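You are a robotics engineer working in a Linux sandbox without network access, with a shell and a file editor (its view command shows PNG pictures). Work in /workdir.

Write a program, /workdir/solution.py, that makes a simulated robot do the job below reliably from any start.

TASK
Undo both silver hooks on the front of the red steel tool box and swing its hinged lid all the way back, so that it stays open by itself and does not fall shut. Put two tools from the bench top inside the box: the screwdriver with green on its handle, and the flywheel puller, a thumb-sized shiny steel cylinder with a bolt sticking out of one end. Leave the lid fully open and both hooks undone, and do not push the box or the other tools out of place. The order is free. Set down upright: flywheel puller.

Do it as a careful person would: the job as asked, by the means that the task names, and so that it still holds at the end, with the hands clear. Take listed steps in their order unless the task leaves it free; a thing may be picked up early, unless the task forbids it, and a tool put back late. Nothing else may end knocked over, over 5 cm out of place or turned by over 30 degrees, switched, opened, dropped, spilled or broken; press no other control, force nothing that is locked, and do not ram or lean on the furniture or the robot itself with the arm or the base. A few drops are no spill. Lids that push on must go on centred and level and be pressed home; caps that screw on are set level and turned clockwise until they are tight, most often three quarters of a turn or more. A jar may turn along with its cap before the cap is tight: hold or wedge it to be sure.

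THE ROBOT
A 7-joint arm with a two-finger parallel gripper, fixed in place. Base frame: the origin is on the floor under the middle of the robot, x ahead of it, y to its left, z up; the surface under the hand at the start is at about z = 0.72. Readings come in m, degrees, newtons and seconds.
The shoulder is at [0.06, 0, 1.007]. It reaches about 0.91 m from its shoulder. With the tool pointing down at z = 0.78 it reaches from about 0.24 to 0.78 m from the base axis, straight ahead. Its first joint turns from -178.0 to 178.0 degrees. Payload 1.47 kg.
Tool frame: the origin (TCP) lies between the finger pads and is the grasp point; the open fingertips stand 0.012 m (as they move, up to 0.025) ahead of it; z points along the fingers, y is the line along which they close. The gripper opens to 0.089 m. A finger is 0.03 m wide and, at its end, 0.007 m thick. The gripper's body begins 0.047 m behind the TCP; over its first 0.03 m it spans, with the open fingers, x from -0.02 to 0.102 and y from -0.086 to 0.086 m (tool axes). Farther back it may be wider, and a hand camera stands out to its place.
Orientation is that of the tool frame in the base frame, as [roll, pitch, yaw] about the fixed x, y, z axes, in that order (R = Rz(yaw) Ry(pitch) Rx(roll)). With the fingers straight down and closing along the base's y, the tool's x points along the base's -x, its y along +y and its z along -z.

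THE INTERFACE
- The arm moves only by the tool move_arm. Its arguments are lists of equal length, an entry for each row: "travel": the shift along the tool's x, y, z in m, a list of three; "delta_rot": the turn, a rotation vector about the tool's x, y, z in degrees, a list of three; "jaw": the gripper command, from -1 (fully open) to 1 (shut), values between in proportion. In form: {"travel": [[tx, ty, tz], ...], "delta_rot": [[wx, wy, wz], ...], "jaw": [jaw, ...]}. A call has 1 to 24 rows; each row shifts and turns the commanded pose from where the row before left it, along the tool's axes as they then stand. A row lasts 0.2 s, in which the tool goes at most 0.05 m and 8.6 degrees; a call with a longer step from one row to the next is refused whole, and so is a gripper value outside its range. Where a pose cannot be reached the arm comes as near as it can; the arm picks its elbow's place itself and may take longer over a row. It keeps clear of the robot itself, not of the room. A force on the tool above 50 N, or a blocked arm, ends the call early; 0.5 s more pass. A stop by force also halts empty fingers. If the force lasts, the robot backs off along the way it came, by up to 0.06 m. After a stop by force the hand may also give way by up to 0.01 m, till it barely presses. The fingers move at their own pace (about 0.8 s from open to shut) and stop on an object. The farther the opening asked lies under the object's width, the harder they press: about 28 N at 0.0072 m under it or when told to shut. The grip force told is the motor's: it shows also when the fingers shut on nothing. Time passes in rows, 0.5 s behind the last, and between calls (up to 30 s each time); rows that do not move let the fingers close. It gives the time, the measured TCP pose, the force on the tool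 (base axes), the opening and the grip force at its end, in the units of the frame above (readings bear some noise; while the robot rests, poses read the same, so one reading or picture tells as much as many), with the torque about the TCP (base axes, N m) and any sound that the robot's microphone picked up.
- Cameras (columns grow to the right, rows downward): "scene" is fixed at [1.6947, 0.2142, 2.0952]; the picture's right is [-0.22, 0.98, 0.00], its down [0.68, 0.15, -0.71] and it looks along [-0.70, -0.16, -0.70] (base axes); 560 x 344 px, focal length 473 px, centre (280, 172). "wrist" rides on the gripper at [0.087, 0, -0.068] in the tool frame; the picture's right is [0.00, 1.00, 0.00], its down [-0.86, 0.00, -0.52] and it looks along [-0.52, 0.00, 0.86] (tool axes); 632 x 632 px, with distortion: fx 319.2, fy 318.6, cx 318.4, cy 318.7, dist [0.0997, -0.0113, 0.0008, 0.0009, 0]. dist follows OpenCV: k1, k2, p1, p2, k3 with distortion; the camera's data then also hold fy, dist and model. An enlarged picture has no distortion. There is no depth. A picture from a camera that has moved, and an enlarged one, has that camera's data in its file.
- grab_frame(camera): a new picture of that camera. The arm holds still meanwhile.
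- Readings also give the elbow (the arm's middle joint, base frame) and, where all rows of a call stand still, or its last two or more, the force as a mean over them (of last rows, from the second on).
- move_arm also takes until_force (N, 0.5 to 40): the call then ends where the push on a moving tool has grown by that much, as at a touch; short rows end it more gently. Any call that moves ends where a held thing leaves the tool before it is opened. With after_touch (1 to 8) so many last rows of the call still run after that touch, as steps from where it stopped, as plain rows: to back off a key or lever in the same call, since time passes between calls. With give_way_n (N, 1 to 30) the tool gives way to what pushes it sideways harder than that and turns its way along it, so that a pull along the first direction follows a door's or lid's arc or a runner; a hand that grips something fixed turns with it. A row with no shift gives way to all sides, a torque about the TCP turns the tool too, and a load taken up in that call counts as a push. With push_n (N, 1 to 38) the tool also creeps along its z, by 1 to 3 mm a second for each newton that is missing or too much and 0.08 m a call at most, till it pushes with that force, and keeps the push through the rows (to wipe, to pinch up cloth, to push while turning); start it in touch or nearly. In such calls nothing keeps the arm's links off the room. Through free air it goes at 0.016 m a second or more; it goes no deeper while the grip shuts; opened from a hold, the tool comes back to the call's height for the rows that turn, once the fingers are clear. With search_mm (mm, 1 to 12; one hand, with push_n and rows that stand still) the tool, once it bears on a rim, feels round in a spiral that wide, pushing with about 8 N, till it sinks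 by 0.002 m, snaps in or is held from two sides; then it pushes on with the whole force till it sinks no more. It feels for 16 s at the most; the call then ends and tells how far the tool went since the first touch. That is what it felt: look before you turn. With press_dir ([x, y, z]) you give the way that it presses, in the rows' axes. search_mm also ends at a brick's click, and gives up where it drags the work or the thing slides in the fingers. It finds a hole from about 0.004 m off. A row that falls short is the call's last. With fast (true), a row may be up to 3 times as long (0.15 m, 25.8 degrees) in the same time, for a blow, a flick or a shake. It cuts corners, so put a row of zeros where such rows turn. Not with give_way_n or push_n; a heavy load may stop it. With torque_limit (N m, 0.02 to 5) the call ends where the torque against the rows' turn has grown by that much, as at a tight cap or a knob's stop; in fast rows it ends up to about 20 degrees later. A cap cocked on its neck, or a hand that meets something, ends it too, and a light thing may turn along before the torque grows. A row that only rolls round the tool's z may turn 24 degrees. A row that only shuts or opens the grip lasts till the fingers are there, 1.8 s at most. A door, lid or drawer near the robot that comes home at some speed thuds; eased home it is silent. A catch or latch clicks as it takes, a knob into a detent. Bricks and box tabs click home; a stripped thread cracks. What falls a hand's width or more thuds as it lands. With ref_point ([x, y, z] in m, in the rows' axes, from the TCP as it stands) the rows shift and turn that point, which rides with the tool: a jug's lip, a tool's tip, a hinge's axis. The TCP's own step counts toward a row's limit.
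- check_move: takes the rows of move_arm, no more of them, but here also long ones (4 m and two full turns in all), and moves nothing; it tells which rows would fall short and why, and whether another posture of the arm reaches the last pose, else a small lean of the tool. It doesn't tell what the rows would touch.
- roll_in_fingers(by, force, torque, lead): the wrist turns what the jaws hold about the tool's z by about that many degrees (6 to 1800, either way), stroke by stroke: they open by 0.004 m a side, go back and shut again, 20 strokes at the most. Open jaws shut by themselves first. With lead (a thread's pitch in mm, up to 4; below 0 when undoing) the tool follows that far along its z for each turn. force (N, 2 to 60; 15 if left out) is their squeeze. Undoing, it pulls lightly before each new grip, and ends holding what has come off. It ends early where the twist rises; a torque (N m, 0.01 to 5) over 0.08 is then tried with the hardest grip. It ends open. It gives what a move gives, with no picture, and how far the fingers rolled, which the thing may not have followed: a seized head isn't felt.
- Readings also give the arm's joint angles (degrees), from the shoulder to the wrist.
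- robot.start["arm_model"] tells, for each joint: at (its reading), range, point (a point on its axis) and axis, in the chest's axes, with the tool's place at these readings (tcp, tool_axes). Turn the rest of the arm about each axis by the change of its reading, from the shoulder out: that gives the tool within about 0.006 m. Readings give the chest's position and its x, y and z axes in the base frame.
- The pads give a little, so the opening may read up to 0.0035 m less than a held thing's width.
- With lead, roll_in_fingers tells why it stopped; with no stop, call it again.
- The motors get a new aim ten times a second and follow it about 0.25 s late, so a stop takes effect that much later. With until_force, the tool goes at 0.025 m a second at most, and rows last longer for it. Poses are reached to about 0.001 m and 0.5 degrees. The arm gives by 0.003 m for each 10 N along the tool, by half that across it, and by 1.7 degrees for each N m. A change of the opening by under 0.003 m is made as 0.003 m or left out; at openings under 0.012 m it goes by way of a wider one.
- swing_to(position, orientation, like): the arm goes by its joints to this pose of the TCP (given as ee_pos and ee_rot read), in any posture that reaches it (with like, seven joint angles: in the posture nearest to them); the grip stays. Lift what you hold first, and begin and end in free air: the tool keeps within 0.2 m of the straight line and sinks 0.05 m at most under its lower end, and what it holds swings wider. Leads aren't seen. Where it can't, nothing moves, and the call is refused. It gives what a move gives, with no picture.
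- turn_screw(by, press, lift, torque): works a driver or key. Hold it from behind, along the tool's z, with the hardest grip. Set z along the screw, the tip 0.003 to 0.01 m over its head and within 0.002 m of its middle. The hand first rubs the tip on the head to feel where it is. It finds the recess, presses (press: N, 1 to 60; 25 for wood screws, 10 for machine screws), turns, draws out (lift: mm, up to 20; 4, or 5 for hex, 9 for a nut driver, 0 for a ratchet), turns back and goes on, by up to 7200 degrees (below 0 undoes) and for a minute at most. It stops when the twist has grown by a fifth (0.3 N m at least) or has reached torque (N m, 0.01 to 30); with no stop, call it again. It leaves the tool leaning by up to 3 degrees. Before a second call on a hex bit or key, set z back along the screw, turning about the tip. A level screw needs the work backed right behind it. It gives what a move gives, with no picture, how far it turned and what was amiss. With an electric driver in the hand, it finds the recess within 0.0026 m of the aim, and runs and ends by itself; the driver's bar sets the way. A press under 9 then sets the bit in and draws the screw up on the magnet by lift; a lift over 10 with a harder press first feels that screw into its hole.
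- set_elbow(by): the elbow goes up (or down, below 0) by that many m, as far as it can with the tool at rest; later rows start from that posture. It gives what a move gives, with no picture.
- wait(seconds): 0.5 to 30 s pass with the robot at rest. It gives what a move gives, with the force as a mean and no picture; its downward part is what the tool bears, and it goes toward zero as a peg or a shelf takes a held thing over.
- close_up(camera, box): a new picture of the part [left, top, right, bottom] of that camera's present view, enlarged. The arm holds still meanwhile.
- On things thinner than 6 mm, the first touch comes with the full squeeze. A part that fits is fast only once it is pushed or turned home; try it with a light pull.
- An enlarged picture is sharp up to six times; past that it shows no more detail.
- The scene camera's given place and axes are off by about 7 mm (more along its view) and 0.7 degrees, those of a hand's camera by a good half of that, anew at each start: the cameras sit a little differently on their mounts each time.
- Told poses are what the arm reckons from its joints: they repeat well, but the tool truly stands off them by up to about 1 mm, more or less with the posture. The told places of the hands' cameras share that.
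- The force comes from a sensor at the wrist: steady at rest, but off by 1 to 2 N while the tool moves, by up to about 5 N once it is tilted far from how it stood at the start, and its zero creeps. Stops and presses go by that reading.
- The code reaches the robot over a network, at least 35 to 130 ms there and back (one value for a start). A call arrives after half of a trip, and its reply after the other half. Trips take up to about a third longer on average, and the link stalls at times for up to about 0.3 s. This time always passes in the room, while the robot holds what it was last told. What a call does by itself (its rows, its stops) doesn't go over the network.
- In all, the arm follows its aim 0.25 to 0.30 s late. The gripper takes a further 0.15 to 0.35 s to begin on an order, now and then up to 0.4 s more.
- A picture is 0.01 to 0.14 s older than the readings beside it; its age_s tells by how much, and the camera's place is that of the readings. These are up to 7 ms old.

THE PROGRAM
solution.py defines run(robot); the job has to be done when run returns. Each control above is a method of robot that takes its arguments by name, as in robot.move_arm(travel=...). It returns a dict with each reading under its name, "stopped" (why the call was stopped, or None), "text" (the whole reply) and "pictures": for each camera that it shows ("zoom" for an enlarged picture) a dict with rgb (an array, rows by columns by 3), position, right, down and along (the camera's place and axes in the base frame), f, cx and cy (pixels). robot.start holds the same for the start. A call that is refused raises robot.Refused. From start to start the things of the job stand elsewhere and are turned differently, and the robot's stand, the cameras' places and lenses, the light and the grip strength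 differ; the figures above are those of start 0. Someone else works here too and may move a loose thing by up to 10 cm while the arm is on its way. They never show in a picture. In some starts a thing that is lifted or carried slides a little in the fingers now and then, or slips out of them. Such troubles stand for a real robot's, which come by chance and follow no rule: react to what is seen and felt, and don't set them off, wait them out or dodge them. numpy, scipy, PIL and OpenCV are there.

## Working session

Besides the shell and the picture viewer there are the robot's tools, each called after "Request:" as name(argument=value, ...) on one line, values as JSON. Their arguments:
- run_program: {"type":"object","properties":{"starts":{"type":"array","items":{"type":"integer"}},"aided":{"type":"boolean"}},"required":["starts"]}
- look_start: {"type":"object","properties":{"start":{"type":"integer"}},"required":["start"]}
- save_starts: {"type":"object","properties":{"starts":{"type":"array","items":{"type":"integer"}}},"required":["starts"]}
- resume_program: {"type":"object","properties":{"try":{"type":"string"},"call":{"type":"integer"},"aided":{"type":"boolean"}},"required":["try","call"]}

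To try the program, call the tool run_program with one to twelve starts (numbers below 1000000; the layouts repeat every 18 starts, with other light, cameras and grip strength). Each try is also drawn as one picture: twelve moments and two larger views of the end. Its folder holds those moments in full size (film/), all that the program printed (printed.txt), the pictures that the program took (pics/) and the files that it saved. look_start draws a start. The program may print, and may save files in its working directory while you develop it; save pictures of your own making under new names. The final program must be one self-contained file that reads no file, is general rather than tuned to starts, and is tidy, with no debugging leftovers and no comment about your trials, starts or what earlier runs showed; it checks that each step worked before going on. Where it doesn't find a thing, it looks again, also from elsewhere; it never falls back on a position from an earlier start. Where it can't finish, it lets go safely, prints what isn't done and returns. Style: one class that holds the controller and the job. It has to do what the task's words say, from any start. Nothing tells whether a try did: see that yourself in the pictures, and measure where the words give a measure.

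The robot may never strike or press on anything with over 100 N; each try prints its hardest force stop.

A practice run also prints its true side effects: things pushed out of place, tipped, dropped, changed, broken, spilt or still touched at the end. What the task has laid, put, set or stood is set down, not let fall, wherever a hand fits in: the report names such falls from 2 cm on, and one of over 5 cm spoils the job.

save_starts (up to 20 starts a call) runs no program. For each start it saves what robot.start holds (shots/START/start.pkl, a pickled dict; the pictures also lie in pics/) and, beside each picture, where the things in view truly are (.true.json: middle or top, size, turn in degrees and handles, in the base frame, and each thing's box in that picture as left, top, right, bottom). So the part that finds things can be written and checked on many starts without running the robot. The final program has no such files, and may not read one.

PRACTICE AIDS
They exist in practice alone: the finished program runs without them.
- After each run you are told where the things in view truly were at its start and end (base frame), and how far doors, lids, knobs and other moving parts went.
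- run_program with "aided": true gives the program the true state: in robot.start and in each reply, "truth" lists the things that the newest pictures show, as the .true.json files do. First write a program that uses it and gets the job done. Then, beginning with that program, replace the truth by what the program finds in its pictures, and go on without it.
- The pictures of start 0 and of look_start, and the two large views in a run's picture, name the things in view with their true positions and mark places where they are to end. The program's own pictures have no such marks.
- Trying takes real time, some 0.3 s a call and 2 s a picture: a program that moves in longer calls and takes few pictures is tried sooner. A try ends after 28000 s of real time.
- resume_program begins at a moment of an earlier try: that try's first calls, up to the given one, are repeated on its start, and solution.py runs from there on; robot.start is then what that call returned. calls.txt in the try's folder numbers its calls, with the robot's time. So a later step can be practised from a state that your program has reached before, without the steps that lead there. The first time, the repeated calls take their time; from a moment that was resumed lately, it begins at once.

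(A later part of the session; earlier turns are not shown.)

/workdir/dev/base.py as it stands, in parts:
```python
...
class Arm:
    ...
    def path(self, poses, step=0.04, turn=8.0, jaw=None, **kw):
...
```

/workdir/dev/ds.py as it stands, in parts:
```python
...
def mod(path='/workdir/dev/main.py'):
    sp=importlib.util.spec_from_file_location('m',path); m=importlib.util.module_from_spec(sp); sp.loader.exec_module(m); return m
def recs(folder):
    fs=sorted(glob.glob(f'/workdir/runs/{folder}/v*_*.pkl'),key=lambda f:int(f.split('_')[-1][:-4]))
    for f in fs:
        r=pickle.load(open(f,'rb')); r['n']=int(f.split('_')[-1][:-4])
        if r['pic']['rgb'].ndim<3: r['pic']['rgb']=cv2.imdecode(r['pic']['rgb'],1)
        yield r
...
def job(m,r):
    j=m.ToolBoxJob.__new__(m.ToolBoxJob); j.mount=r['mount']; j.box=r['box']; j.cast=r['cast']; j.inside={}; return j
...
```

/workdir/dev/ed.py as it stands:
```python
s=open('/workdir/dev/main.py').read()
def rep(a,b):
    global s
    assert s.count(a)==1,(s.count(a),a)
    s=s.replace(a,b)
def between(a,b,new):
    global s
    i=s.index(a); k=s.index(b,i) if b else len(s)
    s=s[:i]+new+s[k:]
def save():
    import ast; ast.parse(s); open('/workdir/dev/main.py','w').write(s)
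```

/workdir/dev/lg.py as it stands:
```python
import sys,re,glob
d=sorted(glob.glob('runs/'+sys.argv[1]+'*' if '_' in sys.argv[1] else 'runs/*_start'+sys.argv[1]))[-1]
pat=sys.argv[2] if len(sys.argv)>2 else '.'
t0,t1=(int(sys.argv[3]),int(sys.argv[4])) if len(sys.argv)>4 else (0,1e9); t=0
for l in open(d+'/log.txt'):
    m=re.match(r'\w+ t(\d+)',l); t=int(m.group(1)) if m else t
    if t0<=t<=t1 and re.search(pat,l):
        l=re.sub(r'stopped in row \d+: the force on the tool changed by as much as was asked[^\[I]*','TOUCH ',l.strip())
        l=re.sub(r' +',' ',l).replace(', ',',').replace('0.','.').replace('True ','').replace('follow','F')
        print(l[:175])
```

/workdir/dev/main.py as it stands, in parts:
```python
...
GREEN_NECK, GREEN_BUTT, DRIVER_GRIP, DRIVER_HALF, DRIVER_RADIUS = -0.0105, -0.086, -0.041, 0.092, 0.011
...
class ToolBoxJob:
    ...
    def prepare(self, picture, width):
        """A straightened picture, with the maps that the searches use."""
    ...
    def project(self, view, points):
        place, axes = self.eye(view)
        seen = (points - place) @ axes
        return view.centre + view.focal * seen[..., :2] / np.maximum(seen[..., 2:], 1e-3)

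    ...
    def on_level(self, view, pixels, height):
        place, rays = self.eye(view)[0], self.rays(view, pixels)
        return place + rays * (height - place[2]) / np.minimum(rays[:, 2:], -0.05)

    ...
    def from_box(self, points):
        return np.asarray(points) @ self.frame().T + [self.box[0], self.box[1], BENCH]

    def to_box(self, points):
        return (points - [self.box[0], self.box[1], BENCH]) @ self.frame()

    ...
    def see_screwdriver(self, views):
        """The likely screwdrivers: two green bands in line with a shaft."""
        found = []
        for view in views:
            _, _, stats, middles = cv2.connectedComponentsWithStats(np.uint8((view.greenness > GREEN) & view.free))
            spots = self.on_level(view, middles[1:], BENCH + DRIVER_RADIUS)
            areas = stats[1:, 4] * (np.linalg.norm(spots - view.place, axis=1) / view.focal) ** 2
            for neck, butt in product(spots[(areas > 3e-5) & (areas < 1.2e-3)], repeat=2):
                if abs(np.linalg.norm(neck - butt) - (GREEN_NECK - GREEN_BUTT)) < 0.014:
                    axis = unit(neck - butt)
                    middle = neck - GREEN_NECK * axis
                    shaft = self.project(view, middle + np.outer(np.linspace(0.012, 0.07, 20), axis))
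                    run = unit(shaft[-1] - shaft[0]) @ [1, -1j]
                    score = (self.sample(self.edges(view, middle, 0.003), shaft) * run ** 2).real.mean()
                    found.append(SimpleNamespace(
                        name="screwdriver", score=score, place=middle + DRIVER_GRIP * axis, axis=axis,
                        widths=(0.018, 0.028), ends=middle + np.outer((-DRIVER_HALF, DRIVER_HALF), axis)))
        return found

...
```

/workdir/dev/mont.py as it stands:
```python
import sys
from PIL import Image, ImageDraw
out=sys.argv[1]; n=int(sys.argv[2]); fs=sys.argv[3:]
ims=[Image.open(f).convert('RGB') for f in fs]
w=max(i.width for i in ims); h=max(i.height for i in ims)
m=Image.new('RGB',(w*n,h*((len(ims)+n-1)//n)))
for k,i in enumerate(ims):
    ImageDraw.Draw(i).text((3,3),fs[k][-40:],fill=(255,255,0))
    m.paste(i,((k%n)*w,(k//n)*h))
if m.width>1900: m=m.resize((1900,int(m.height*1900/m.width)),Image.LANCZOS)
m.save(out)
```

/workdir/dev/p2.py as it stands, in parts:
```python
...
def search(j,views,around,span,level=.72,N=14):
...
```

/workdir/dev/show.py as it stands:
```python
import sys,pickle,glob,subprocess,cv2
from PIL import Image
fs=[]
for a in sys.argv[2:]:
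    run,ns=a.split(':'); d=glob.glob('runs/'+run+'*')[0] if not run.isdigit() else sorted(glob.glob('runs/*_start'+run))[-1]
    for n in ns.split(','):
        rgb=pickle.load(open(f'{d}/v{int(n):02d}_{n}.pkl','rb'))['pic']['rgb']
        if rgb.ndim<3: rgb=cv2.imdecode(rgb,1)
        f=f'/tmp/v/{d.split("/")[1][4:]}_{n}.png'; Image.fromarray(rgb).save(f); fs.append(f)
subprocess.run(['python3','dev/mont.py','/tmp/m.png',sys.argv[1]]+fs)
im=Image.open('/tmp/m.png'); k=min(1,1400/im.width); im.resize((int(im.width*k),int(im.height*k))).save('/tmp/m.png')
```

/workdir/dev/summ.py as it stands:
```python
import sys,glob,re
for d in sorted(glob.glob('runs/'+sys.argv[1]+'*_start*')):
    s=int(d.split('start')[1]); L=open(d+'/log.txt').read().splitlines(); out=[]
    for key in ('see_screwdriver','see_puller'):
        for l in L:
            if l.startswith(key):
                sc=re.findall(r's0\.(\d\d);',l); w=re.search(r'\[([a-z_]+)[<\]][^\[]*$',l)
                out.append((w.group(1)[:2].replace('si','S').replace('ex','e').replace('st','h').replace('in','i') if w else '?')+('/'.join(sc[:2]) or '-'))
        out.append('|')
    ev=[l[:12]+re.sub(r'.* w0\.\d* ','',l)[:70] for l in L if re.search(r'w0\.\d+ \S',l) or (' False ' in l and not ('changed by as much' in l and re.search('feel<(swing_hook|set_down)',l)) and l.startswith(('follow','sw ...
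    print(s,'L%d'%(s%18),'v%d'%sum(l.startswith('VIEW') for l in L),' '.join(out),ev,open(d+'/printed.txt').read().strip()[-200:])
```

Request:
run_program(starts=[2000,2001,2002,2003,2004,2005,2006,2007,2008,2009], aided=true)

```text
start 2000: the program ran to its end; ended at 271 s after 158 calls; force stops 0; side effects: none; picture: runs/015_start2000/film.png
truly, at the start (base frame, m): left tool box hook middle [0.667, 0.2, 0.833], turned to 0.0 degrees (shut 0.0, open 90.0); right tool box hook middle [0.433, 0.2, 0.833], turned to 0.0 degrees (shut 0.0, open 90.0); tool box lid middle [0.55, 0.112, 0.856], turned to -0.0 degrees (shut 0.0, open 100.0); flywheel puller middle [0.675, -0.255, 0.74], turned 180.0 degrees; flat screwdriver middle [0.357, -0.474, 0.731], turned -176.0 degrees
truly, at the end (base frame, m): left tool box hook middle [0.698, 0.2, 0.788], turned to 90.0 degrees (shut 0.0, open 90.0); right tool box hook middle [0.401, 0.2, 0.788], turned to 90.0 degrees (shut 0.0, open 90.0); tool box lid middle [0.55, -0.014, 0.909], turned to 100.0 degrees (shut 0.0, open 100.0); flywheel puller middle [0.437, 0.112, 0.743], turned 0.0 degrees; steel tool box top [0.55, 0.11, 0.722], turned -180.0 degrees; flat screwdriver middle [0.618, 0.112, 0.734], turned 1.0 degrees; puller bolt middle [0.437, 0.112, 0.782], turned to 0.0 degrees (shut 0.0, open 1440.0); puller spindle middle [0.437, 0.112, 0.759], slid to 0.0 (shut 0.0, open 0.006); steel tool box middle [0.55, 0.11, 0.775], turned -180.0 degrees
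truly, parts that move: left tool box hook turns from 0 (shut) to 90 (open) degrees: 0 at the start, 0 to 90 on the way, 90 at the end; right tool box hook turns from 0 (shut) to 90 (open) degrees: 0 at the start, 0 to 90 on the way, 90 at the end; tool box lid turns from 0 (shut) to 100 (open) degrees: -0 at the start, -0 to 100 on the way, 100 at the end; puller bolt turns from 0 (shut) to 1440 (open) degrees: 0 at the start, 0 to 0 on the way, 0 at the end; puller spindle slides from 0 (shut) to 6 (open) mm: 0 at the start, 0 to 0 on the way, 0 at the end
Done.

start 2001: the program ran to its end; ended at 265 s after 153 calls; force stops 0; side effects: none; picture: runs/015_start2001/film.png
truly, at the start (base frame, m): left tool box hook middle [0.667, 0.25, 0.833], turned to 0.0 degrees (shut 0.0, open 90.0); right tool box hook middle [0.433, 0.25, 0.833], turned to 0.0 degrees (shut 0.0, open 90.0); tool box lid middle [0.55, 0.162, 0.856], turned to -0.0 degrees (shut 0.0, open 100.0); flywheel puller middle [0.675, -0.205, 0.74], turned 180.0 degrees; flat screwdriver middle [0.401, -0.534, 0.731], turned -108.0 degrees; pliers middle [0.432, -0.067, 0.728], turned 70.0 degrees; small ring spanner middle [0.467, -0.099, 0.724], turned 67.0 degrees; steel tool box middle [0.55, 0.16, 0.775], turned 180.0 degrees; long ring spanner middle [0.482, -0.127, 0.724], turned 66.0 degrees
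truly, at the end (base frame, m): left tool box hook middle [0.696, 0.251, 0.788], turned to 90.0 degrees (shut 0.0, open 90.0); right tool box hook middle [0.399, 0.249, 0.788], turned to 90.0 degrees (shut 0.0, open 90.0); tool box lid middle [0.549, 0.036, 0.909], turned to 100.0 degrees (shut 0.0, open 100.0); flywheel puller middle [0.435, 0.156, 0.743], turned 0.0 degrees; steel tool box top [0.548, 0.16, 0.722], turned -180.0 degrees; flat screwdriver middle [0.568, 0.159, 0.734], turned 179.0 degrees; puller bolt middle [0.435, 0.156, 0.782], turned to 0.0 degrees (shut 0.0, open 1440.0); puller spindle middle [0.435, 0.156, 0.759], slid to 0.0 (shut 0.0, open 0.006); steel tool box middle [0.548, 0.16, 0.775], turned -180.0 degrees; pliers middle [0.432, -0.067, 0.728], turned 70.0 degrees; long ring spanner middle [0.482, -0.127, 0.724], turned 66.0 degrees
truly, parts that move: left tool box hook turns from 0 (shut) to 90 (open) degrees: 0 at the start, 0 to 90 on the way, 90 at the end; right tool box hook turns from 0 (shut) to 90 (open) degrees: 0 at the start, 0 to 90 on the way, 90 at the end; tool box lid turns from 0 (shut) to 100 (open) degrees: -0 at the start, -0 to 100 on the way, 100 at the end; puller bolt turns from 0 (shut) to 1440 (open) degrees: 0 at the start, 0 to 0 on the way, 0 at the end; puller spindle slides from 0 (shut) to 6 (open) mm: 0 at the start, 0 to 0 on the way, 0 at the end
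Done.

start 2002: the program ran to its end; ended at 257 s after 148 calls; force stops 0; side effects: none; picture: runs/015_start2002/film.png
truly, at the start (base frame, m): left tool box hook middle [0.667, 0.301, 0.833], turned to 0.0 degrees (shut 0.0, open 90.0); right tool box hook middle [0.433, 0.301, 0.833], turned to 0.0 degrees (shut 0.0, open 90.0); tool box lid middle [0.55, 0.212, 0.856], turned to -0.0 degrees (shut 0.0, open 100.0); flywheel puller middle [0.675, -0.155, 0.74], turned 180.0 degrees; flat screwdriver middle [0.507, -0.361, 0.731], turned 175.0 degrees; steel tool box middle [0.55, 0.21, 0.775], turned -180.0 degrees
truly, at the end (base frame, m): left tool box hook middle [0.699, 0.301, 0.788], turned to 90.0 degrees (shut 0.0, open 90.0); right tool box hook middle [0.401, 0.3, 0.788], turned to 90.0 degrees (shut 0.0, open 90.0); tool box lid middle [0.55, 0.086, 0.909], turned to 100.0 degrees (shut 0.0, open 100.0); flywheel puller middle [0.437, 0.212, 0.743], turned 60.0 degrees; steel tool box top [0.55, 0.21, 0.722], turned -180.0 degrees; flat screwdriver middle [0.617, 0.212, 0.734], turned 1.0 degrees; puller bolt middle [0.437, 0.212, 0.782], turned to 0.0 degrees (shut 0.0, open 1440.0); puller spindle middle [0.437, 0.212, 0.759], slid to 0.0 (shut 0.0, open 0.006); steel tool box middle [0.55, 0.21, 0.775], turned -180.0 degrees; pliers middle [0.432, -0.017, 0.728], turned 70.0 degrees; small ring spanner middle [0.468, -0.049, 0.724], turned 67.0 degrees; long ring spanner middle [0.482, -0.077, 0.724], turned 66.0 degrees
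truly, parts that move: left tool box hook turns from 0 (shut) to 90 (open) degrees: 0 at the start, 0 to 90 on the way, 90 at the end; right tool box hook turns from 0 (shut) to 90 (open) degrees: 0 at the start, 0 to 90 on the way, 90 at the end; tool box lid turns from 0 (shut) to 100 (open) degrees: -0 at the start, -0 to 100 on the way, 100 at the end; puller bolt turns from 0 (shut) to 1440 (open) degrees: 0 at the start, 0 to 0 on the way, 0 at the end; puller spindle slides from 0 (shut) to 6 (open) mm: 0 at the start, 0 to 0 on the way, 0 at the end; breather hose tip turns from -70 (shut) to 70 (open) degrees: -0 at the start, -0 to -0 on the way, -0 at the end; stator lead root turns from -70 (shut) to 70 (open) degrees: 0 at the start, 0 to 0 on the way, 0 at the end; stator lead arch turns from -70 (shut) to 70 (open) degrees: -0.5 at the start, -0.5 to -0.5 on the way, -0.5 at the end
Done.

start 2003: the program ran to its end; ended at 257 s after 148 calls; force stops 0; side effects: none; picture: runs/015_start2003/film.png
truly, at the start (base frame, m): left tool box hook middle [0.667, 0.3, 0.833], turned to 0.0 degrees (shut 0.0, open 90.0); right tool box hook middle [0.433, 0.3, 0.833], turned to 0.0 degrees (shut 0.0, open 90.0); tool box lid middle [0.55, 0.212, 0.856], turned to -0.0 degrees (shut 0.0, open 100.0); flywheel puller middle [0.675, -0.155, 0.74], turned 180.0 degrees; flat screwdriver middle [0.4, -0.363, 0.731], turned -142.0 degrees; pliers middle [0.432, -0.017, 0.728], turned 70.0 degrees; small ring spanner middle [0.467, -0.049, 0.724], turned 67.0 degrees; long ring spanner middle [0.482, -0.077, 0.724], turned 66.0 degrees; long t-spanner middle [0.592, -0.125, 0.727], turned 155.0 degrees; short t-spanner middle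 [0.614, -0.132, 0.73], turned 153.0 degrees; puller bolt middle [0.675, -0.155, 0.779], turned to 0.0 degrees (shut 0.0, open 1440.0); puller spindle middle [0.675, -0.155, 0.756], slid to 0.0 (shut 0.0, open 0.006)
truly, at the end (base frame, m): left tool box hook middle [0.698, 0.3, 0.788], turned to 90.0 degrees (shut 0.0, open 90.0); right tool box hook middle [0.401, 0.3, 0.788], turned to 90.0 degrees (shut 0.0, open 90.0); tool box lid middle [0.55, 0.085, 0.909], turned to 100.0 degrees (shut 0.0, open 100.0); flywheel puller middle [0.436, 0.211, 0.743], turned 60.0 degrees; steel tool box top [0.55, 0.209, 0.722], turned -180.0 degrees; flat screwdriver middle [0.615, 0.21, 0.734], turned 0.0 degrees; puller bolt middle [0.436, 0.211, 0.782], turned to 0.0 degrees (shut 0.0, open 1440.0); puller spindle middle [0.436, 0.211, 0.759], slid to 0.0 (shut 0.0, open 0.006); steel tool box middle [0.55, 0.209, 0.775], turned -180.0 degrees; pliers middle [0.432, -0.017, 0.728], turned 70.0 degrees; small ring spanner middle [0.467, -0.049, 0.724], turned 67.0 degrees; long ring spanner middle [0.482, -0.077, 0.724], turned 66.0 degrees
truly, parts that move: left tool box hook turns from 0 (shut) to 90 (open) degrees: 0 at the start, 0 to 90 on the way, 90 at the end; right tool box hook turns from 0 (shut) to 90 (open) degrees: 0 at the start, 0 to 90 on the way, 90 at the end; tool box lid turns from 0 (shut) to 100 (open) degrees: -0 at the start, -0 to 100 on the way, 100 at the end; puller bolt turns from 0 (shut) to 1440 (open) degrees: 0 at the start, 0 to 0 on the way, 0 at the end; puller spindle slides from 0 (shut) to 6 (open) mm: 0 at the start, 0 to 0 on the way, 0 at the end; gearbox shaft turns from 0 (shut) to 360 (open) degrees: -0 at the start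, -0 to -0 on the way, -0 at the end
Done.

start 2004: the program ran to its end; ended at 268 s after 154 calls; force stops 0; side effects: none; picture: runs/015_start2004/film.png
truly, at the start (base frame, m): left tool box hook middle [0.667, 0.25, 0.833], turned to 0.0 degrees (shut 0.0, open 90.0); right tool box hook middle [0.433, 0.25, 0.833], turned to 0.0 degrees (shut 0.0, open 90.0); tool box lid middle [0.55, 0.162, 0.856], turned to -0.0 degrees (shut 0.0, open 100.0); flywheel puller middle [0.675, -0.205, 0.74], turned 180.0 degrees; flat screwdriver middle [0.478, -0.526, 0.731], turned -42.0 degrees; steel tool box middle [0.55, 0.16, 0.775], turned 180.0 degrees
truly, at the end (base frame, m): left tool box hook middle [0.699, 0.25, 0.788], turned to 90.0 degrees (shut 0.0, open 90.0); right tool box hook middle [0.402, 0.25, 0.788], turned to 90.0 degrees (shut 0.0, open 90.0); tool box lid middle [0.55, 0.036, 0.909], turned to 100.0 degrees (shut 0.0, open 100.0); flywheel puller middle [0.441, 0.16, 0.743], turned 0.0 degrees; steel tool box top [0.55, 0.16, 0.722], turned 180.0 degrees; flat screwdriver middle [0.617, 0.157, 0.734], turned -1.0 degrees; puller bolt middle [0.441, 0.16, 0.782], turned to 0.0 degrees (shut 0.0, open 1440.0); puller spindle middle [0.441, 0.16, 0.759], slid to 0.0 (shut 0.0, open 0.006); steel tool box middle [0.55, 0.16, 0.775], turned 180.0 degrees; pliers middle [0.432, -0.067, 0.728], turned 70.0 degrees; small ring spanner middle [0.467, -0.099, 0.724], turned 67.0 degrees; long ring spanner middle [0.482, -0.127, 0.724], turned 66.0 degrees
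truly, parts that move: left tool box hook turns from 0 (shut) to 90 (open) degrees: 0 at the start, 0 to 90 on the way, 90 at the end; right tool box hook turns from 0 (shut) to 90 (open) degrees: 0 at the start, 0 to 90 on the way, 90 at the end; tool box lid turns from 0 (shut) to 100 (open) degrees: -0 at the start, -0 to 100 on the way, 100 at the end; puller bolt turns from 0 (shut) to 1440 (open) degrees: 0 at the start, 0 to 0 on the way, 0 at the end; puller spindle slides from 0 (shut) to 6 (open) mm: 0 at the start, 0 to 0 on the way, 0 at the end; gearbox shaft turns from 0 (shut) to 360 (open) degrees: -0 at the start, -0 to -0 on the way, -0 at the end; breather hose tip turns from -70 (shut) to 70 (open) degrees: -0 at the start, -0 to -0 on the way, -0 at the end; breather hose root turns from -70 (shut) to 70 (open) degrees: 0 at the start, 0 to 0 on the way, 0 at the end
Done.

start 2005: the program ran to its end; ended at 271 s after 153 calls; force stops 0; side effects: none; picture: runs/015_start2005/film.png
truly, at the start (base frame, m): left tool box hook middle [0.667, 0.25, 0.833], turned to 0.0 degrees (shut 0.0, open 90.0); right tool box hook middle [0.433, 0.25, 0.833], turned to 0.0 degrees (shut 0.0, open 90.0); tool box lid middle [0.55, 0.162, 0.856], turned to -0.0 degrees (shut 0.0, open 100.0); flywheel puller middle [0.675, -0.205, 0.74], turned 180.0 degrees; flat screwdriver middle [0.367, -0.561, 0.731], turned -77.0 degrees; steel tool box middle [0.55, 0.16, 0.775], turned 180.0 degrees
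truly, at the end (base frame, m): left tool box hook middle [0.699, 0.25, 0.788], turned to 90.0 degrees (shut 0.0, open 90.0); right tool box hook middle [0.401, 0.25, 0.788], turned to 90.0 degrees (shut 0.0, open 90.0); tool box lid middle [0.55, 0.036, 0.909], turned to 100.0 degrees (shut 0.0, open 100.0); flywheel puller middle [0.44, 0.16, 0.743], turned 0.0 degrees; steel tool box top [0.55, 0.16, 0.722], turned 180.0 degrees; flat screwdriver middle [0.569, 0.159, 0.734], turned 180.0 degrees; puller bolt middle [0.44, 0.16, 0.782], turned to 0.0 degrees (shut 0.0, open 1440.0); puller spindle middle [0.44, 0.16, 0.759], slid to 0.0 (shut 0.0, open 0.006); steel tool box middle [0.55, 0.16, 0.775], turned 180.0 degrees; pliers middle [0.432, -0.067, 0.728], turned 70.0 degrees; small ring spanner middle [0.467, -0.099, 0.724], turned 67.0 degrees; long ring spanner middle [0.482, -0.127, 0.724], turned 66.0 degrees
truly, parts that move: left tool box hook turns from 0 (shut) to 90 (open) degrees: 0 at the start, 0 to 90 on the way, 90 at the end; right tool box hook turns from 0 (shut) to 90 (open) degrees: 0 at the start, 0 to 90 on the way, 90 at the end; tool box lid turns from 0 (shut) to 100 (open) degrees: -0 at the start, -0 to 100 on the way, 100 at the end; puller bolt turns from 0 (shut) to 1440 (open) degrees: 0 at the start, 0 to 0 on the way, 0 at the end; puller spindle slides from 0 (shut) to 6 (open) mm: 0 at the start, 0 to 0 on the way, 0 at the end; gearbox shaft turns from 0 (shut) to 360 (open) degrees: -0 at the start, -0 to -0 on the way, -0 at the end; breather hose tip turns from -70 (shut) to 70 (open) degrees: -0 at the start, -0 to -0 on the way, -0 at the end; breather hose root turns from -70 (shut) to 70 (open) degrees: 0 at the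 start, 0 to 0 on the way, 0 at the end
Done.

start 2006: the program ran to its end; ended at 281 s after 157 calls; force stops 0; side effects: none; picture: runs/015_start2006/film.png
truly, at the start (base frame, m): left tool box hook middle [0.667, 0.2, 0.833], turned to 0.0 degrees (shut 0.0, open 90.0); right tool box hook middle [0.433, 0.2, 0.833], turned to 0.0 degrees (shut 0.0, open 90.0); tool box lid middle [0.55, 0.112, 0.856], turned to -0.0 degrees (shut 0.0, open 100.0); flywheel puller middle [0.675, -0.255, 0.74], turned 180.0 degrees; flat screwdriver middle [0.363, -0.461, 0.731], turned 20.0 degrees; pliers middle [0.432, -0.117, 0.728], turned 70.0 degrees; small ring spanner middle [0.467, -0.149, 0.724], turned 67.0 degrees; long ring spanner middle [0.482, -0.177, 0.724], turned 66.0 degrees
truly, at the end (base frame, m): left tool box hook middle [0.699, 0.2, 0.788], turned to 90.0 degrees (shut 0.0, open 90.0); right tool box hook middle [0.402, 0.201, 0.788], turned to 90.0 degrees (shut 0.0, open 90.0); tool box lid middle [0.55, -0.014, 0.909], turned to 100.0 degrees (shut 0.0, open 100.0); flywheel puller middle [0.441, 0.11, 0.743], turned 0.0 degrees; steel tool box top [0.551, 0.11, 0.722], turned 180.0 degrees; flat screwdriver middle [0.569, 0.108, 0.734], turned -180.0 degrees; puller bolt middle [0.441, 0.11, 0.782], turned to 0.0 degrees (shut 0.0, open 1440.0); puller spindle middle [0.441, 0.11, 0.759], slid to 0.0 (shut 0.0, open 0.006); steel tool box middle [0.551, 0.11, 0.775], turned 180.0 degrees
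truly, parts that move: left tool box hook turns from 0 (shut) to 90 (open) degrees: 0 at the start, 0 to 90 on the way, 90 at the end; right tool box hook turns from 0 (shut) to 90 (open) degrees: 0 at the start, 0 to 90 on the way, 90 at the end; tool box lid turns from 0 (shut) to 100 (open) degrees: -0 at the start, -0 to 100 on the way, 100 at the end; puller bolt turns from 0 (shut) to 1440 (open) degrees: 0 at the start, 0 to 0 on the way, 0 at the end; puller spindle slides from 0 (shut) to 6 (open) mm: 0 at the start, 0 to 0 on the way, 0 at the end
Done.

start 2007: the program ran to its end; ended at 289 s after 171 calls; force stops 0; side effects: none; picture: runs/015_start2007/film.png
truly, at the start (base frame, m): left tool box hook middle [0.667, 0.2, 0.833], turned to 0.0 degrees (shut 0.0, open 90.0); right tool box hook middle [0.433, 0.2, 0.833], turned to 0.0 degrees (shut 0.0, open 90.0); tool box lid middle [0.55, 0.112, 0.856], turned to -0.0 degrees (shut 0.0, open 100.0); flywheel puller middle [0.675, -0.255, 0.74], turned 180.0 degrees; flat screwdriver middle [0.475, -0.502, 0.731], turned -41.0 degrees
truly, at the end (base frame, m): left tool box hook middle [0.698, 0.2, 0.788], turned to 90.0 degrees (shut 0.0, open 90.0); right tool box hook middle [0.401, 0.2, 0.788], turned to 90.0 degrees (shut 0.0, open 90.0); tool box lid middle [0.55, -0.014, 0.909], turned to 100.0 degrees (shut 0.0, open 100.0); flywheel puller middle [0.438, 0.108, 0.743], turned 0.0 degrees; steel tool box top [0.549, 0.11, 0.722], turned -180.0 degrees; flat screwdriver middle [0.616, 0.109, 0.734], turned 2.0 degrees; puller bolt middle [0.438, 0.108, 0.782], turned to 0.0 degrees (shut 0.0, open 1440.0); puller spindle middle [0.438, 0.108, 0.759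], slid to 0.0 (shut 0.0, open 0.006); steel tool box middle [0.549, 0.11, 0.775], turned -180.0 degrees; pliers middle [0.432, -0.117, 0.728], turned 70.0 degrees; small ring spanner middle [0.467, -0.149, 0.724], turned 67.0 degrees; long ring spanner middle [0.482, -0.177, 0.724], turned 66.0 degrees
truly, parts that move: left tool box hook turns from 0 (shut) to 90 (open) degrees: 0 at the start, 0 to 90 on the way, 90 at the end; right tool box hook turns from 0 (shut) to 90 (open) degrees: 0 at the start, 0 to 90 on the way, 90 at the end; tool box lid turns from 0 (shut) to 100 (open) degrees: -0 at the start, -0 to 100 on the way, 100 at the end; puller bolt turns from 0 (shut) to 1440 (open) degrees: 0 at the start, 0 to 0 on the way, 0 at the end; puller spindle slides from 0 (shut) to 6 (open) mm: 0 at the start, 0 to 0 on the way, 0 at the end; gearbox shaft turns from 0 (shut) to 360 (open) degrees: -0 at the start, -0 to -0 on the way, -0 at the end
Done.

start 2008: the program ran to its end; ended at 263 s after 153 calls; force stops 0; side effects: none; picture: runs/015_start2008/film.png
truly, at the start (base frame, m): left tool box hook middle [0.667, 0.25, 0.833], turned to 0.0 degrees (shut 0.0, open 90.0); right tool box hook middle [0.433, 0.25, 0.833], turned to 0.0 degrees (shut 0.0, open 90.0); tool box lid middle [0.55, 0.162, 0.856], turned to -0.0 degrees (shut 0.0, open 100.0); flywheel puller middle [0.675, -0.205, 0.74], turned 180.0 degrees; flat screwdriver middle [0.472, -0.519, 0.731], turned 154.0 degrees
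truly, at the end (base frame, m): left tool box hook middle [0.698, 0.25, 0.788], turned to 90.0 degrees (shut 0.0, open 90.0); right tool box hook middle [0.401, 0.25, 0.788], turned to 90.0 degrees (shut 0.0, open 90.0); tool box lid middle [0.55, 0.036, 0.909], turned to 100.0 degrees (shut 0.0, open 100.0); flywheel puller middle [0.439, 0.161, 0.743], turned 0.0 degrees; steel tool box top [0.55, 0.16, 0.722], turned -180.0 degrees; flat screwdriver middle [0.617, 0.162, 0.734], turned 1.0 degrees; puller bolt middle [0.439, 0.161, 0.782], turned to 0.0 degrees (shut 0.0, open 1440.0); puller spindle middle [0.439, 0.161, 0.759], slid to 0.0 (shut 0.0, open 0.006); steel tool box middle [0.55, 0.16, 0.775], turned -180.0 degrees
truly, parts that move: left tool box hook turns from 0 (shut) to 90 (open) degrees: 0 at the start, 0 to 90 on the way, 90 at the end; right tool box hook turns from 0 (shut) to 90 (open) degrees: 0 at the start, 0 to 90 on the way, 90 at the end; tool box lid turns from 0 (shut) to 100 (open) degrees: -0 at the start, -0 to 100 on the way, 100 at the end; puller bolt turns from 0 (shut) to 1440 (open) degrees: 0 at the start, 0 to 0 on the way, 0 at the end; puller spindle slides from 0 (shut) to 6 (open) mm: 0 at the start, 0 to 0 on the way, 0 at the end; breather hose tip turns from -70 (shut) to 70 (open) degrees: -0 at the start, -0 to -0 on the way, -0 at the end
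Done.

start 2009: the program ran to its end; ended at 278 s after 154 calls; force stops 0; side effects: none; picture: runs/015_start2009/film.png
truly, at the start (base frame, m): left tool box hook middle [0.667, 0.251, 0.833], turned to 0.0 degrees (shut 0.0, open 90.0); right tool box hook middle [0.433, 0.251, 0.833], turned to 0.0 degrees (shut 0.0, open 90.0); tool box lid middle [0.55, 0.162, 0.856], turned to -0.0 degrees (shut 0.0, open 100.0); flywheel puller middle [0.675, -0.205, 0.74], turned 180.0 degrees; flat screwdriver middle [0.372, -0.541, 0.731], turned 1.0 degrees
truly, at the end (base frame, m): left tool box hook middle [0.699, 0.251, 0.788], turned to 90.0 degrees (shut 0.0, open 90.0); right tool box hook middle [0.401, 0.251, 0.788], turned to 90.0 degrees (shut 0.0, open 90.0); tool box lid middle [0.55, 0.036, 0.909], turned to 100.0 degrees (shut 0.0, open 100.0); flywheel puller middle [0.439, 0.161, 0.743], turned 0.0 degrees; steel tool box top [0.55, 0.16, 0.722], turned -180.0 degrees; flat screwdriver middle [0.569, 0.161, 0.734], turned 180.0 degrees; puller bolt middle [0.439, 0.161, 0.782], turned to 0.0 degrees (shut 0.0, open 1440.0); puller spindle middle [0.439, 0.161, 0.759], slid to 0.0 (shut 0.0, open 0.006); steel tool box middle [0.55, 0.16, 0.775], turned -180.0 degrees; pliers middle [0.432, -0.067, 0.728], turned 70.0 degrees; small ring spanner middle [0.468, -0.099, 0.724], turned 67.0 degrees; long ring spanner middle [0.482, -0.127, 0.724], turned 66.0 degrees
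truly, parts that move: left tool box hook turns from 0 (shut) to 90 (open) degrees: 0 at the start, 0 to 90 on the way, 90 at the end; right tool box hook turns from 0 (shut) to 90 (open) degrees: 0 at the start, 0 to 90 on the way, 90 at the end; tool box lid turns from 0 (shut) to 100 (open) degrees: -0 at the start, -0 to 100 on the way, 100 at the end; puller bolt turns from 0 (shut) to 1440 (open) degrees: 0 at the start, 0 to 0 on the way, 0 at the end; puller spindle slides from 0 (shut) to 6 (open) mm: 0 at the start, 0 to 0 on the way, 0 at the end
Done.
```

```bash
cd /workdir; python3 dev/summ.py 015; cat > dev/inh.py <<'EOF'
import sys,glob,re
import numpy as np
for d in sorted(glob.glob('runs/'+sys.argv[1]+'*_start*')):
    seq=[];hold=False
    for l in open(d+'/log.txt'):
        if l.startswith('grip') and 'close_on' in l: hold=True; seq.append([])
        elif l.startswith('grip'): hold=False
        m=re.search(r'INHAND \[(.*?)\] yaw (\S+) tilt (\d+)',l)
        if hold and m: seq[-1].append([float(x) for x in m.group(1).split()]+[float(m.group(3))])
    print(d[5:],*[' %s->%s'%(np.int32(s[0]).tolist(),np.int32(s[-1]).tolist()) for s in seq if s])
EOF
python3 dev/inh.py 015;  python3 dev/inh.py 014
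```

```text
2000 L2 v31 S- S83 e96 h98 h82 i96 i96 | S44/14 e53/15 h51/05 h51 i46/16 | [] Done.
2001 L3 v31 S- S91 e94 h88 h46 i91 i92 | S43/14 e46/14 h49/07 h48/14 i45/16 | [] Done.
2002 L4 v29 S71 e94 h98 h77 i97 i98 | S42/16 e53/18 h52/11 h57/09 i47/13 | [] Done.
2003 L5 v29 S68 e96 h96 h81 i94 i93 | S40/15 e49/15 h49/11 h59/07 i38/17 | [] Done.
2004 L6 v31 S- S91 e93 h94 h78 i93 i94 | S42/15 e51/15 h50/05 h54/07 i41/16 | [] Done.
2005 L7 v31 S- S83 e94 h91 h72 i97 i97 | S39/13 e50/13 h52/05 h51/07 i51/17 | [] Done.
2006 L8 v31 S- S85 e79 h81 h50 i98 i98 | S43/17 e50/15 h53/08 h52/07 i52/14 | [] Done.
2007 L9 v33 S61 e93 h94 h- e93 h95 h94 i96 i96 | S44/15 e51/15 h57/08 h52/08 i50/14 | [] Done.
2008 L10 v31 S- S75 e92 h98 h87 i98 i98 | S41/15 e50/16 h52/07 h51/05 i49/15 | [] Done.
2009 L11 v31 S- S88 e89 h80 h59 i98 i98 | S42/16 e48/15 h51/08 h51/09 i49/15 | [] Done.
015_start2000  [41, -1, 18, 0]->[41, 0, 18, 1]  [-2, -1, 17, 1]->[-2, 1, 17, 0]
015_start2001  [-39, -3, 18, 0]->[-39, -2, 16, 2]  [-1, -1, 17, 0]->[-2, 0, 17, 0]
015_start2002  [40, -2, 18, 0]->[41, -1, 18, 1]  [-3, 0, 17, 0]->[-2, 0, 17, 0]
015_start2003  [40, 0, 18, 0]->[39, 0, 17, 1]  [-1, 0, 17, 0]->[-1, 0, 18, 0]
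015_start2004  [38, 0, 18, 0]->[37, 1, 18, 0]  [-1, 0, 17, 0]->[-2, 0, 18, 0]
015_start2005  [-40, 0, 17, 0]->[-41, 0, 17, 1]  [-2, 0, 17, 0]->[-2, 1, 17, 0]
015_start2006  [-40, 1, 18, 0]->[-40, 0, 18, 1]  [-1, 0, 18, 0]->[-2, 0, 18, 0]
015_start2007  [40, -1, 35, 0]->[39, -2, 36, 13]  [-2, 0, 17, 0]->[-2, 0, 16, 0]
015_start2008  [39, -1, 18, 0]->[39, -1, 18, 1]  [-2, 0, 17, 0]->[-1, 0, 18, 0]
015_start2009  [-40, 0, 18, 0]->[-40, -1, 17, 1]  [-1, 1, 17, 0]->[-1, 0, 17, 0]
014_start1000  [40, -3, 18, 0]->[40, 1, 18, 0]  [-1, -1, 17, 0]->[-1, -2, 17, 0]  [0, -1, 17, 0]->[0, 1, 17, 0]
014_start1002  [-39, -5, 21, 101]->[-40, -4, 21, 101]  [0, 0, 17, 0]->[0, 0, 17, 1]
014_start1003  [40, 1, 18, 0]->[40, -2, 18, 1]  [-2, 2, 17, 0]->[-3, 0, 17, 0]
014_start606  [-40, -2, 17, 1]->[-40, -2, 16, 3]  [-1, 0, 17, 0]->[-1, 0, 17, 0]
```

```bash
cd /workdir && python3 dev/lg.py 015_start2007 'VIEW|see_|grip|False|INHAND' 110 200 | sed "s/('flyw'[^)]*)//" | cut -c1-165; cat runs/015_start2007/printed.txt; ls runs/015_start2007 | grep -v pkl
```

```text
F t113 p[ .447 -.476 .749] h-44 q[-49,44,-2,92,2,45,-9] f[.1,.0,-.2] w.048 INHAND [38. -1. 18.] yaw -41.0 tilt 0 [feel<reach_round<take<pick<put_in_box<do_job]
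VIEW 15  ('flat',[.475,-.502,.731],-41.0,0)
see_screwdriver [still_there<take<pick<put_in_box<do_job]
grip t119 .0883 p[ .445 -.476 1.08 ] h-44 q[-49,32,-4,55,2,93,-9] f[.2,.1,-.2] w.0883 [rise<travel<examine<find<pick]
VIEW 16  ('flat',[.475,-.502,.731],-41.0,0)
VIEW 17  ('flat',[.475,-.502,.731],-41.0,0)
see_screwdriver [ .4459 -.475 .731 ] ax[ .72 -.69 . ] s.93; [examine<find<pick<put_in_box]
VIEW 18  ('flat',[.475,-.502,.731],-41.0,0)
see_screwdriver [ .445 -.4752 .731 ] ax[ .74 -.68 . ] s.95; [still_there<take<pick<put_in_box<do_job]
F t142 p[ .445 -.468 .756] h-41 q[-41,36,-8,109,-19,23,12] f[.0,.2,-.3] w.0483 INHAND [39. -2. 35.] yaw -41.0 tilt 0 [feel<reach_round<take<pick<put_in_box<do_job]
VIEW 19  ('flat',[.475,-.502,.731],-41.0,0)
see_screwdriver [ .4448 -.4754 .731 ] ax[ .74 -.67 . ] s.94; [still_there<take<pick<put_in_box<do_job]
grip t145 .0221 p[ .444 -.467 .756] h-41 q[-41,36,-8,109,-19,23,12] f[-.5,-.3,.1] w.0221 INHAND [4. -1. 35.] yaw -42.0 tilt 0 [close_on<take<pick<put_in_box<do_job]
F t146 p[ .444 -.443 .828] h-41 q[-39,25,-8,113,-18,30,12] f[.2,-.1,-1.3] w.0221 INHAND [4. -2. 35.] yaw -42.0 tilt 0 [take<pick<put_in_box<do_job]
F t148 p[ .444 -.442 1.08 ] h-41 q[-38,10,-7,90,-12,66,1] f[-.2,-.3,-1.2] w.0221 INHAND [4. -2. 36.] yaw -42.0 tilt 0 [rise<travel<put_in_box<do_job]
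swing t150 p[.55 .14 1.1 ] h90 q[8,7,9,87,-1,86,-74] f[.1,-.4,-1.0] w.0221 INHAND [4. -1. 36.] yaw 92.0 tilt 18 [shift_to<travel<put_in_box<do_job]
F t151 p[.549 .139 1.101] h90 q[7,7,9,87,-1,87,-74] f[.1,-.2,-1.1] w.0221 INHAND [39. -2. 35.] yaw 92.0 tilt 18 [go<view_box<view_top<put_in_box<do_job]
VIEW 20  ('flat',[.547,.178,1.065],92.0,18)
swing t155 p[.57 .109 1.08 ] h0 q[7,-1,6,104,-3,66,14] f[-.2,.1,-1.1] w.0221 INHAND [4. -2. 36.] yaw 2.0 tilt 13 [shift_to<travel<put_in_box<do_job]
F t160 p[.571 .109 .955] h0 q[7,2,6,120,-4,45,16] f[-.1,.0,-1.1] w.0221 INHAND [4. -2. 35.] yaw 1.0 tilt 13 [creep<travel<put_in_box<do_job]
F t164 p[.571 .109 .888] h0 q[7,8,6,125,-6,35,17] f[-.1,.0,-.9] w.0221 INHAND [4. -2. 35.] yaw 1.0 tilt 13 [creep<travel<put_in_box<do_job]
swing t164 p[.571 .109 .889] h-0 q[19,8,-7,125,-3,35,15] f[-.1,-.1,-.9] w.0221 INHAND [39. -2. 35.] yaw 1.0 tilt 13 [lead_elbow_off_lid<put_in_box<do_job]
swing t166 p[.57 .109 .888] h0 q[33,8,-20,126,0,34,13] f[.0,-.3,-.9] w.0221 INHAND [4. -1. 35.] yaw 1.0 tilt 13 [lead_elbow_off_lid<put_in_box<do_job]
swing t167 p[.57 .109 .889] h0 q[46,9,-34,125,4,34,10] f[.1,-.5,-1.4] w.0221 INHAND [4. -1. 35.] yaw 1.0 tilt 13 [lead_elbow_off_lid<put_in_box<do_job]
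swing t168 p[.57 .109 .889] h0 q[57,11,-44,125,8,35,8] f[.2,.0,-1.0] w.0221 INHAND [39. -2. 35.] yaw 1.0 tilt 13 [lead_elbow_off_lid<put_in_box<do_job]
swing t169 p[.57 .109 .889] h0 q[69,14,-58,125,16,36,2] f[.1,.0,-.8] w.0221 INHAND [4. -2. 36.] yaw 1.0 tilt 13 [lead_elbow_off_lid<put_in_box<do_job]
F t175 False p[.569 .109 .76 ] h0 q[51,31,-36,126,39,20,-15] f[-.7,.0,.0] w.0221 TOUCH INHAND [39. -2. 36.] yaw 1.0 tilt 13 [feel<set_down<put_in_box<do_job]
grip t176 .0352 p[.57 .109 .76 ] h0 q[51,31,-36,126,39,20,-15] f[-.1,-.1,-.5] w.0352 INHAND [4. -. 36.] yaw 2.0 tilt 22 [set_down<put_in_box<do_job]
grip t182 .0888 p[.539 .108 1.081] h0 q[79,-15,-57,110,-19,68,27] f[.0,.2,-.3] w.0888 [rise<travel<withdraw<put_in_box<do_job]
VIEW 21  ('flat',[.616,.109,.734],2.0,22)
VIEW 22  ('flat',[.616,.109,.734],2.0,22)
VIEW 23  ('flat',[.616,.109,.734],2.0,22)
see_screwdriver [.5757 .1067 .731 ] ax[1. .04 . ] s.96; [inspect<do_job]
VIEW 24  ('flat',[.616,.109,.734],2.0,22)
Done.
calls.txt
film
film.png
log.txt
pics
printed.txt
solution.py
```

```bash
cd /workdir && cat > dev/q3.py <<'EOF'
import sys; sys.path.insert(0,'/workdir/dev')
from ds import *
m=mod()
for f in sorted(glob.glob('runs/'+sys.argv[1]+'*')):
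  f=f[5:]
  for r in recs(f):
    if 'still_there' in r['who'] and 'dist' in r['pic'] and r['pic']['position'][2]<.85:
        j=job(m,r); v=j.prepare(r['pic'],r['width'])
        _,_,st,mid=cv2.connectedComponentsWithStats(np.uint8((v.greenness>m.GREEN)&v.free))
        sp=j.on_level(v,mid[1:],.731); ar=st[1:,4]*(np.linalg.norm(sp-v.place,axis=1)/v.focal)**2
        k=ar>2e-5
        print(f,r['n'],(ar[k]*1e6).round(),np.linalg.norm(sp[k][0]-sp[k][-1]).round(4),[round(t.score,2) for t in j.see_screwdriver([v])])
EOF
python3 dev/q3.py 015; python3 dev/show.py 2 015_start2007:15 015_start2001:15
```

```text
015_start2000 17 [270. 142.] 0.0877 [np.float64(0.82), np.float64(-0.05)]
015_start2001 17 [437. 151.] 0.0779 [np.float64(-0.0), np.float64(0.46)]
015_start2002 15 [331. 160.] 0.0886 [np.float64(0.77), np.float64(-0.05)]
015_start2003 15 [341. 144.] 0.0895 [np.float64(0.81), np.float64(-0.03)]
015_start2004 17 [301.  80.] 0.0886 [np.float64(0.78), np.float64(-0.04)]
015_start2005 17 [366. 192.] 0.0769 [np.float64(-0.01), np.float64(0.72)]
015_start2006 17 [362. 208.] 0.0772 [np.float64(-0.09), np.float64(0.5)]
015_start2007 15 [314.  82.] 0.091 []
015_start2007 19 [338. 132.] 0.0828 [np.float64(0.94), np.float64(0.0)]
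015_start2008 17 [320. 147.] 0.0892 [np.float64(0.87), np.float64(-0.04)]
015_start2009 17 [368. 213.] 0.0761 [np.float64(-0.13), np.float64(0.59)]
```

View /tmp/m.png

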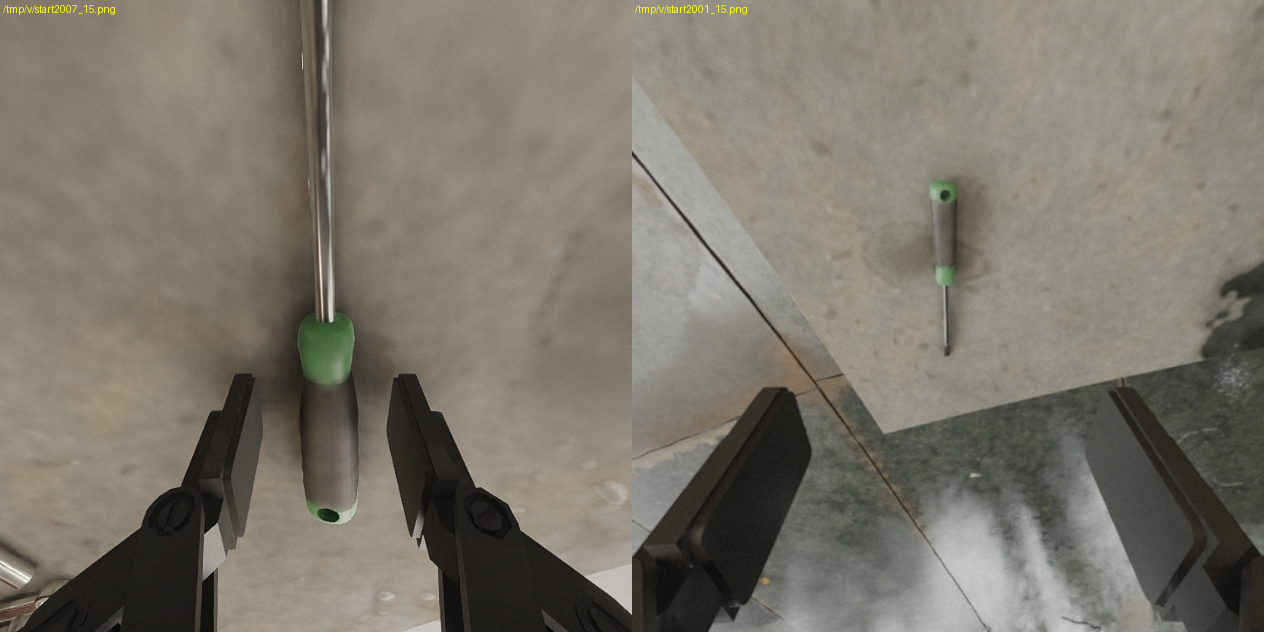

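```bash
cd /workdir && python3 - <<'EOF'
exec(open('/workdir/dev/ed.py').read())
rep("(GREEN_NECK - GREEN_BUTT)) < 0.014","(GREEN_NECK - GREEN_BUTT)) < 0.022")
rep("np.linspace(0.012, 0.07, 20)","np.linspace(0.01, 0.055, 20)")
save()
EOF
python3 dev/q3.py 015 | cut -c1-100 | sed 's/np.float64//g'
cat > dev/orth.py <<'EOF'
import sys; sys.path.insert(0,'/workdir/dev')
from ds import *
m=mod(); tiles=[]
f,ns=sys.argv[1].split(':')
for r in recs(f):
    if r['n'] in map(int,ns.split(',')):
        j=job(m,r); v=j.prepare(r['pic'],r['width'])
        g=np.stack(np.meshgrid(np.linspace(-.2,.4,660),np.linspace(-.05,-.7,715)),-1)
        P=j.from_box(np.dstack([g,0*g[...,0]])); px=j.project(v,P).astype(np.float32)
        im=np.dstack([cv2.remap(v.grey,px,None,cv2.INTER_LINEAR)]*3)
        q=lambda x,y:(int((x+.2)*1100),int((-.05-y)*1100))
        cv2.circle(im,q(.125,-.365),110,(0,255,0),1)
        for x in np.arange(-.2,.4,.1):
            for y in np.arange(-.1,-.7,-.1): cv2.drawMarker(im,q(x,y),(0,255,255),0,8)
        c=j.to_box(v.place); cv2.circle(im,q(*c[:2]),6,(0,0,255),2); print(c)
        tiles.append(im)
cv2.imwrite('/tmp/m.png',np.hstack(tiles))
EOF
python3 dev/orth.py 015_start2002:10,11
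```

```text
015_start2000 17 [270. 142.] 0.0877 [(0.97), (-0.07)]
015_start2001 17 [437. 151.] 0.0779 [(-0.0), (0.64)]
015_start2002 15 [331. 160.] 0.0886 [(0.97), (-0.07)]
015_start2003 15 [341. 144.] 0.0895 [(0.96), (-0.05)]
015_start2004 17 [301.  80.] 0.0886 [(0.92), (-0.06)]
015_start2005 17 [366. 192.] 0.0769 [(-0.01), (0.91)]
015_start2006 17 [362. 208.] 0.0772 [(-0.12), (0.66)]
015_start2007 15 [314.  82.] 0.091 [(0.95), (-0.04)]
015_start2007 19 [338. 132.] 0.0828 [(0.93), (-0.0)]
015_start2008 17 [320. 147.] 0.0892 [(0.96), (-0.06)]
015_start2009 17 [368. 213.] 0.0761 [(-0.17), (0.79)]
[ 0.06479418 -0.23357022  0.4278    ]
[-0.02050201 -0.24081513  0.4286    ]
```

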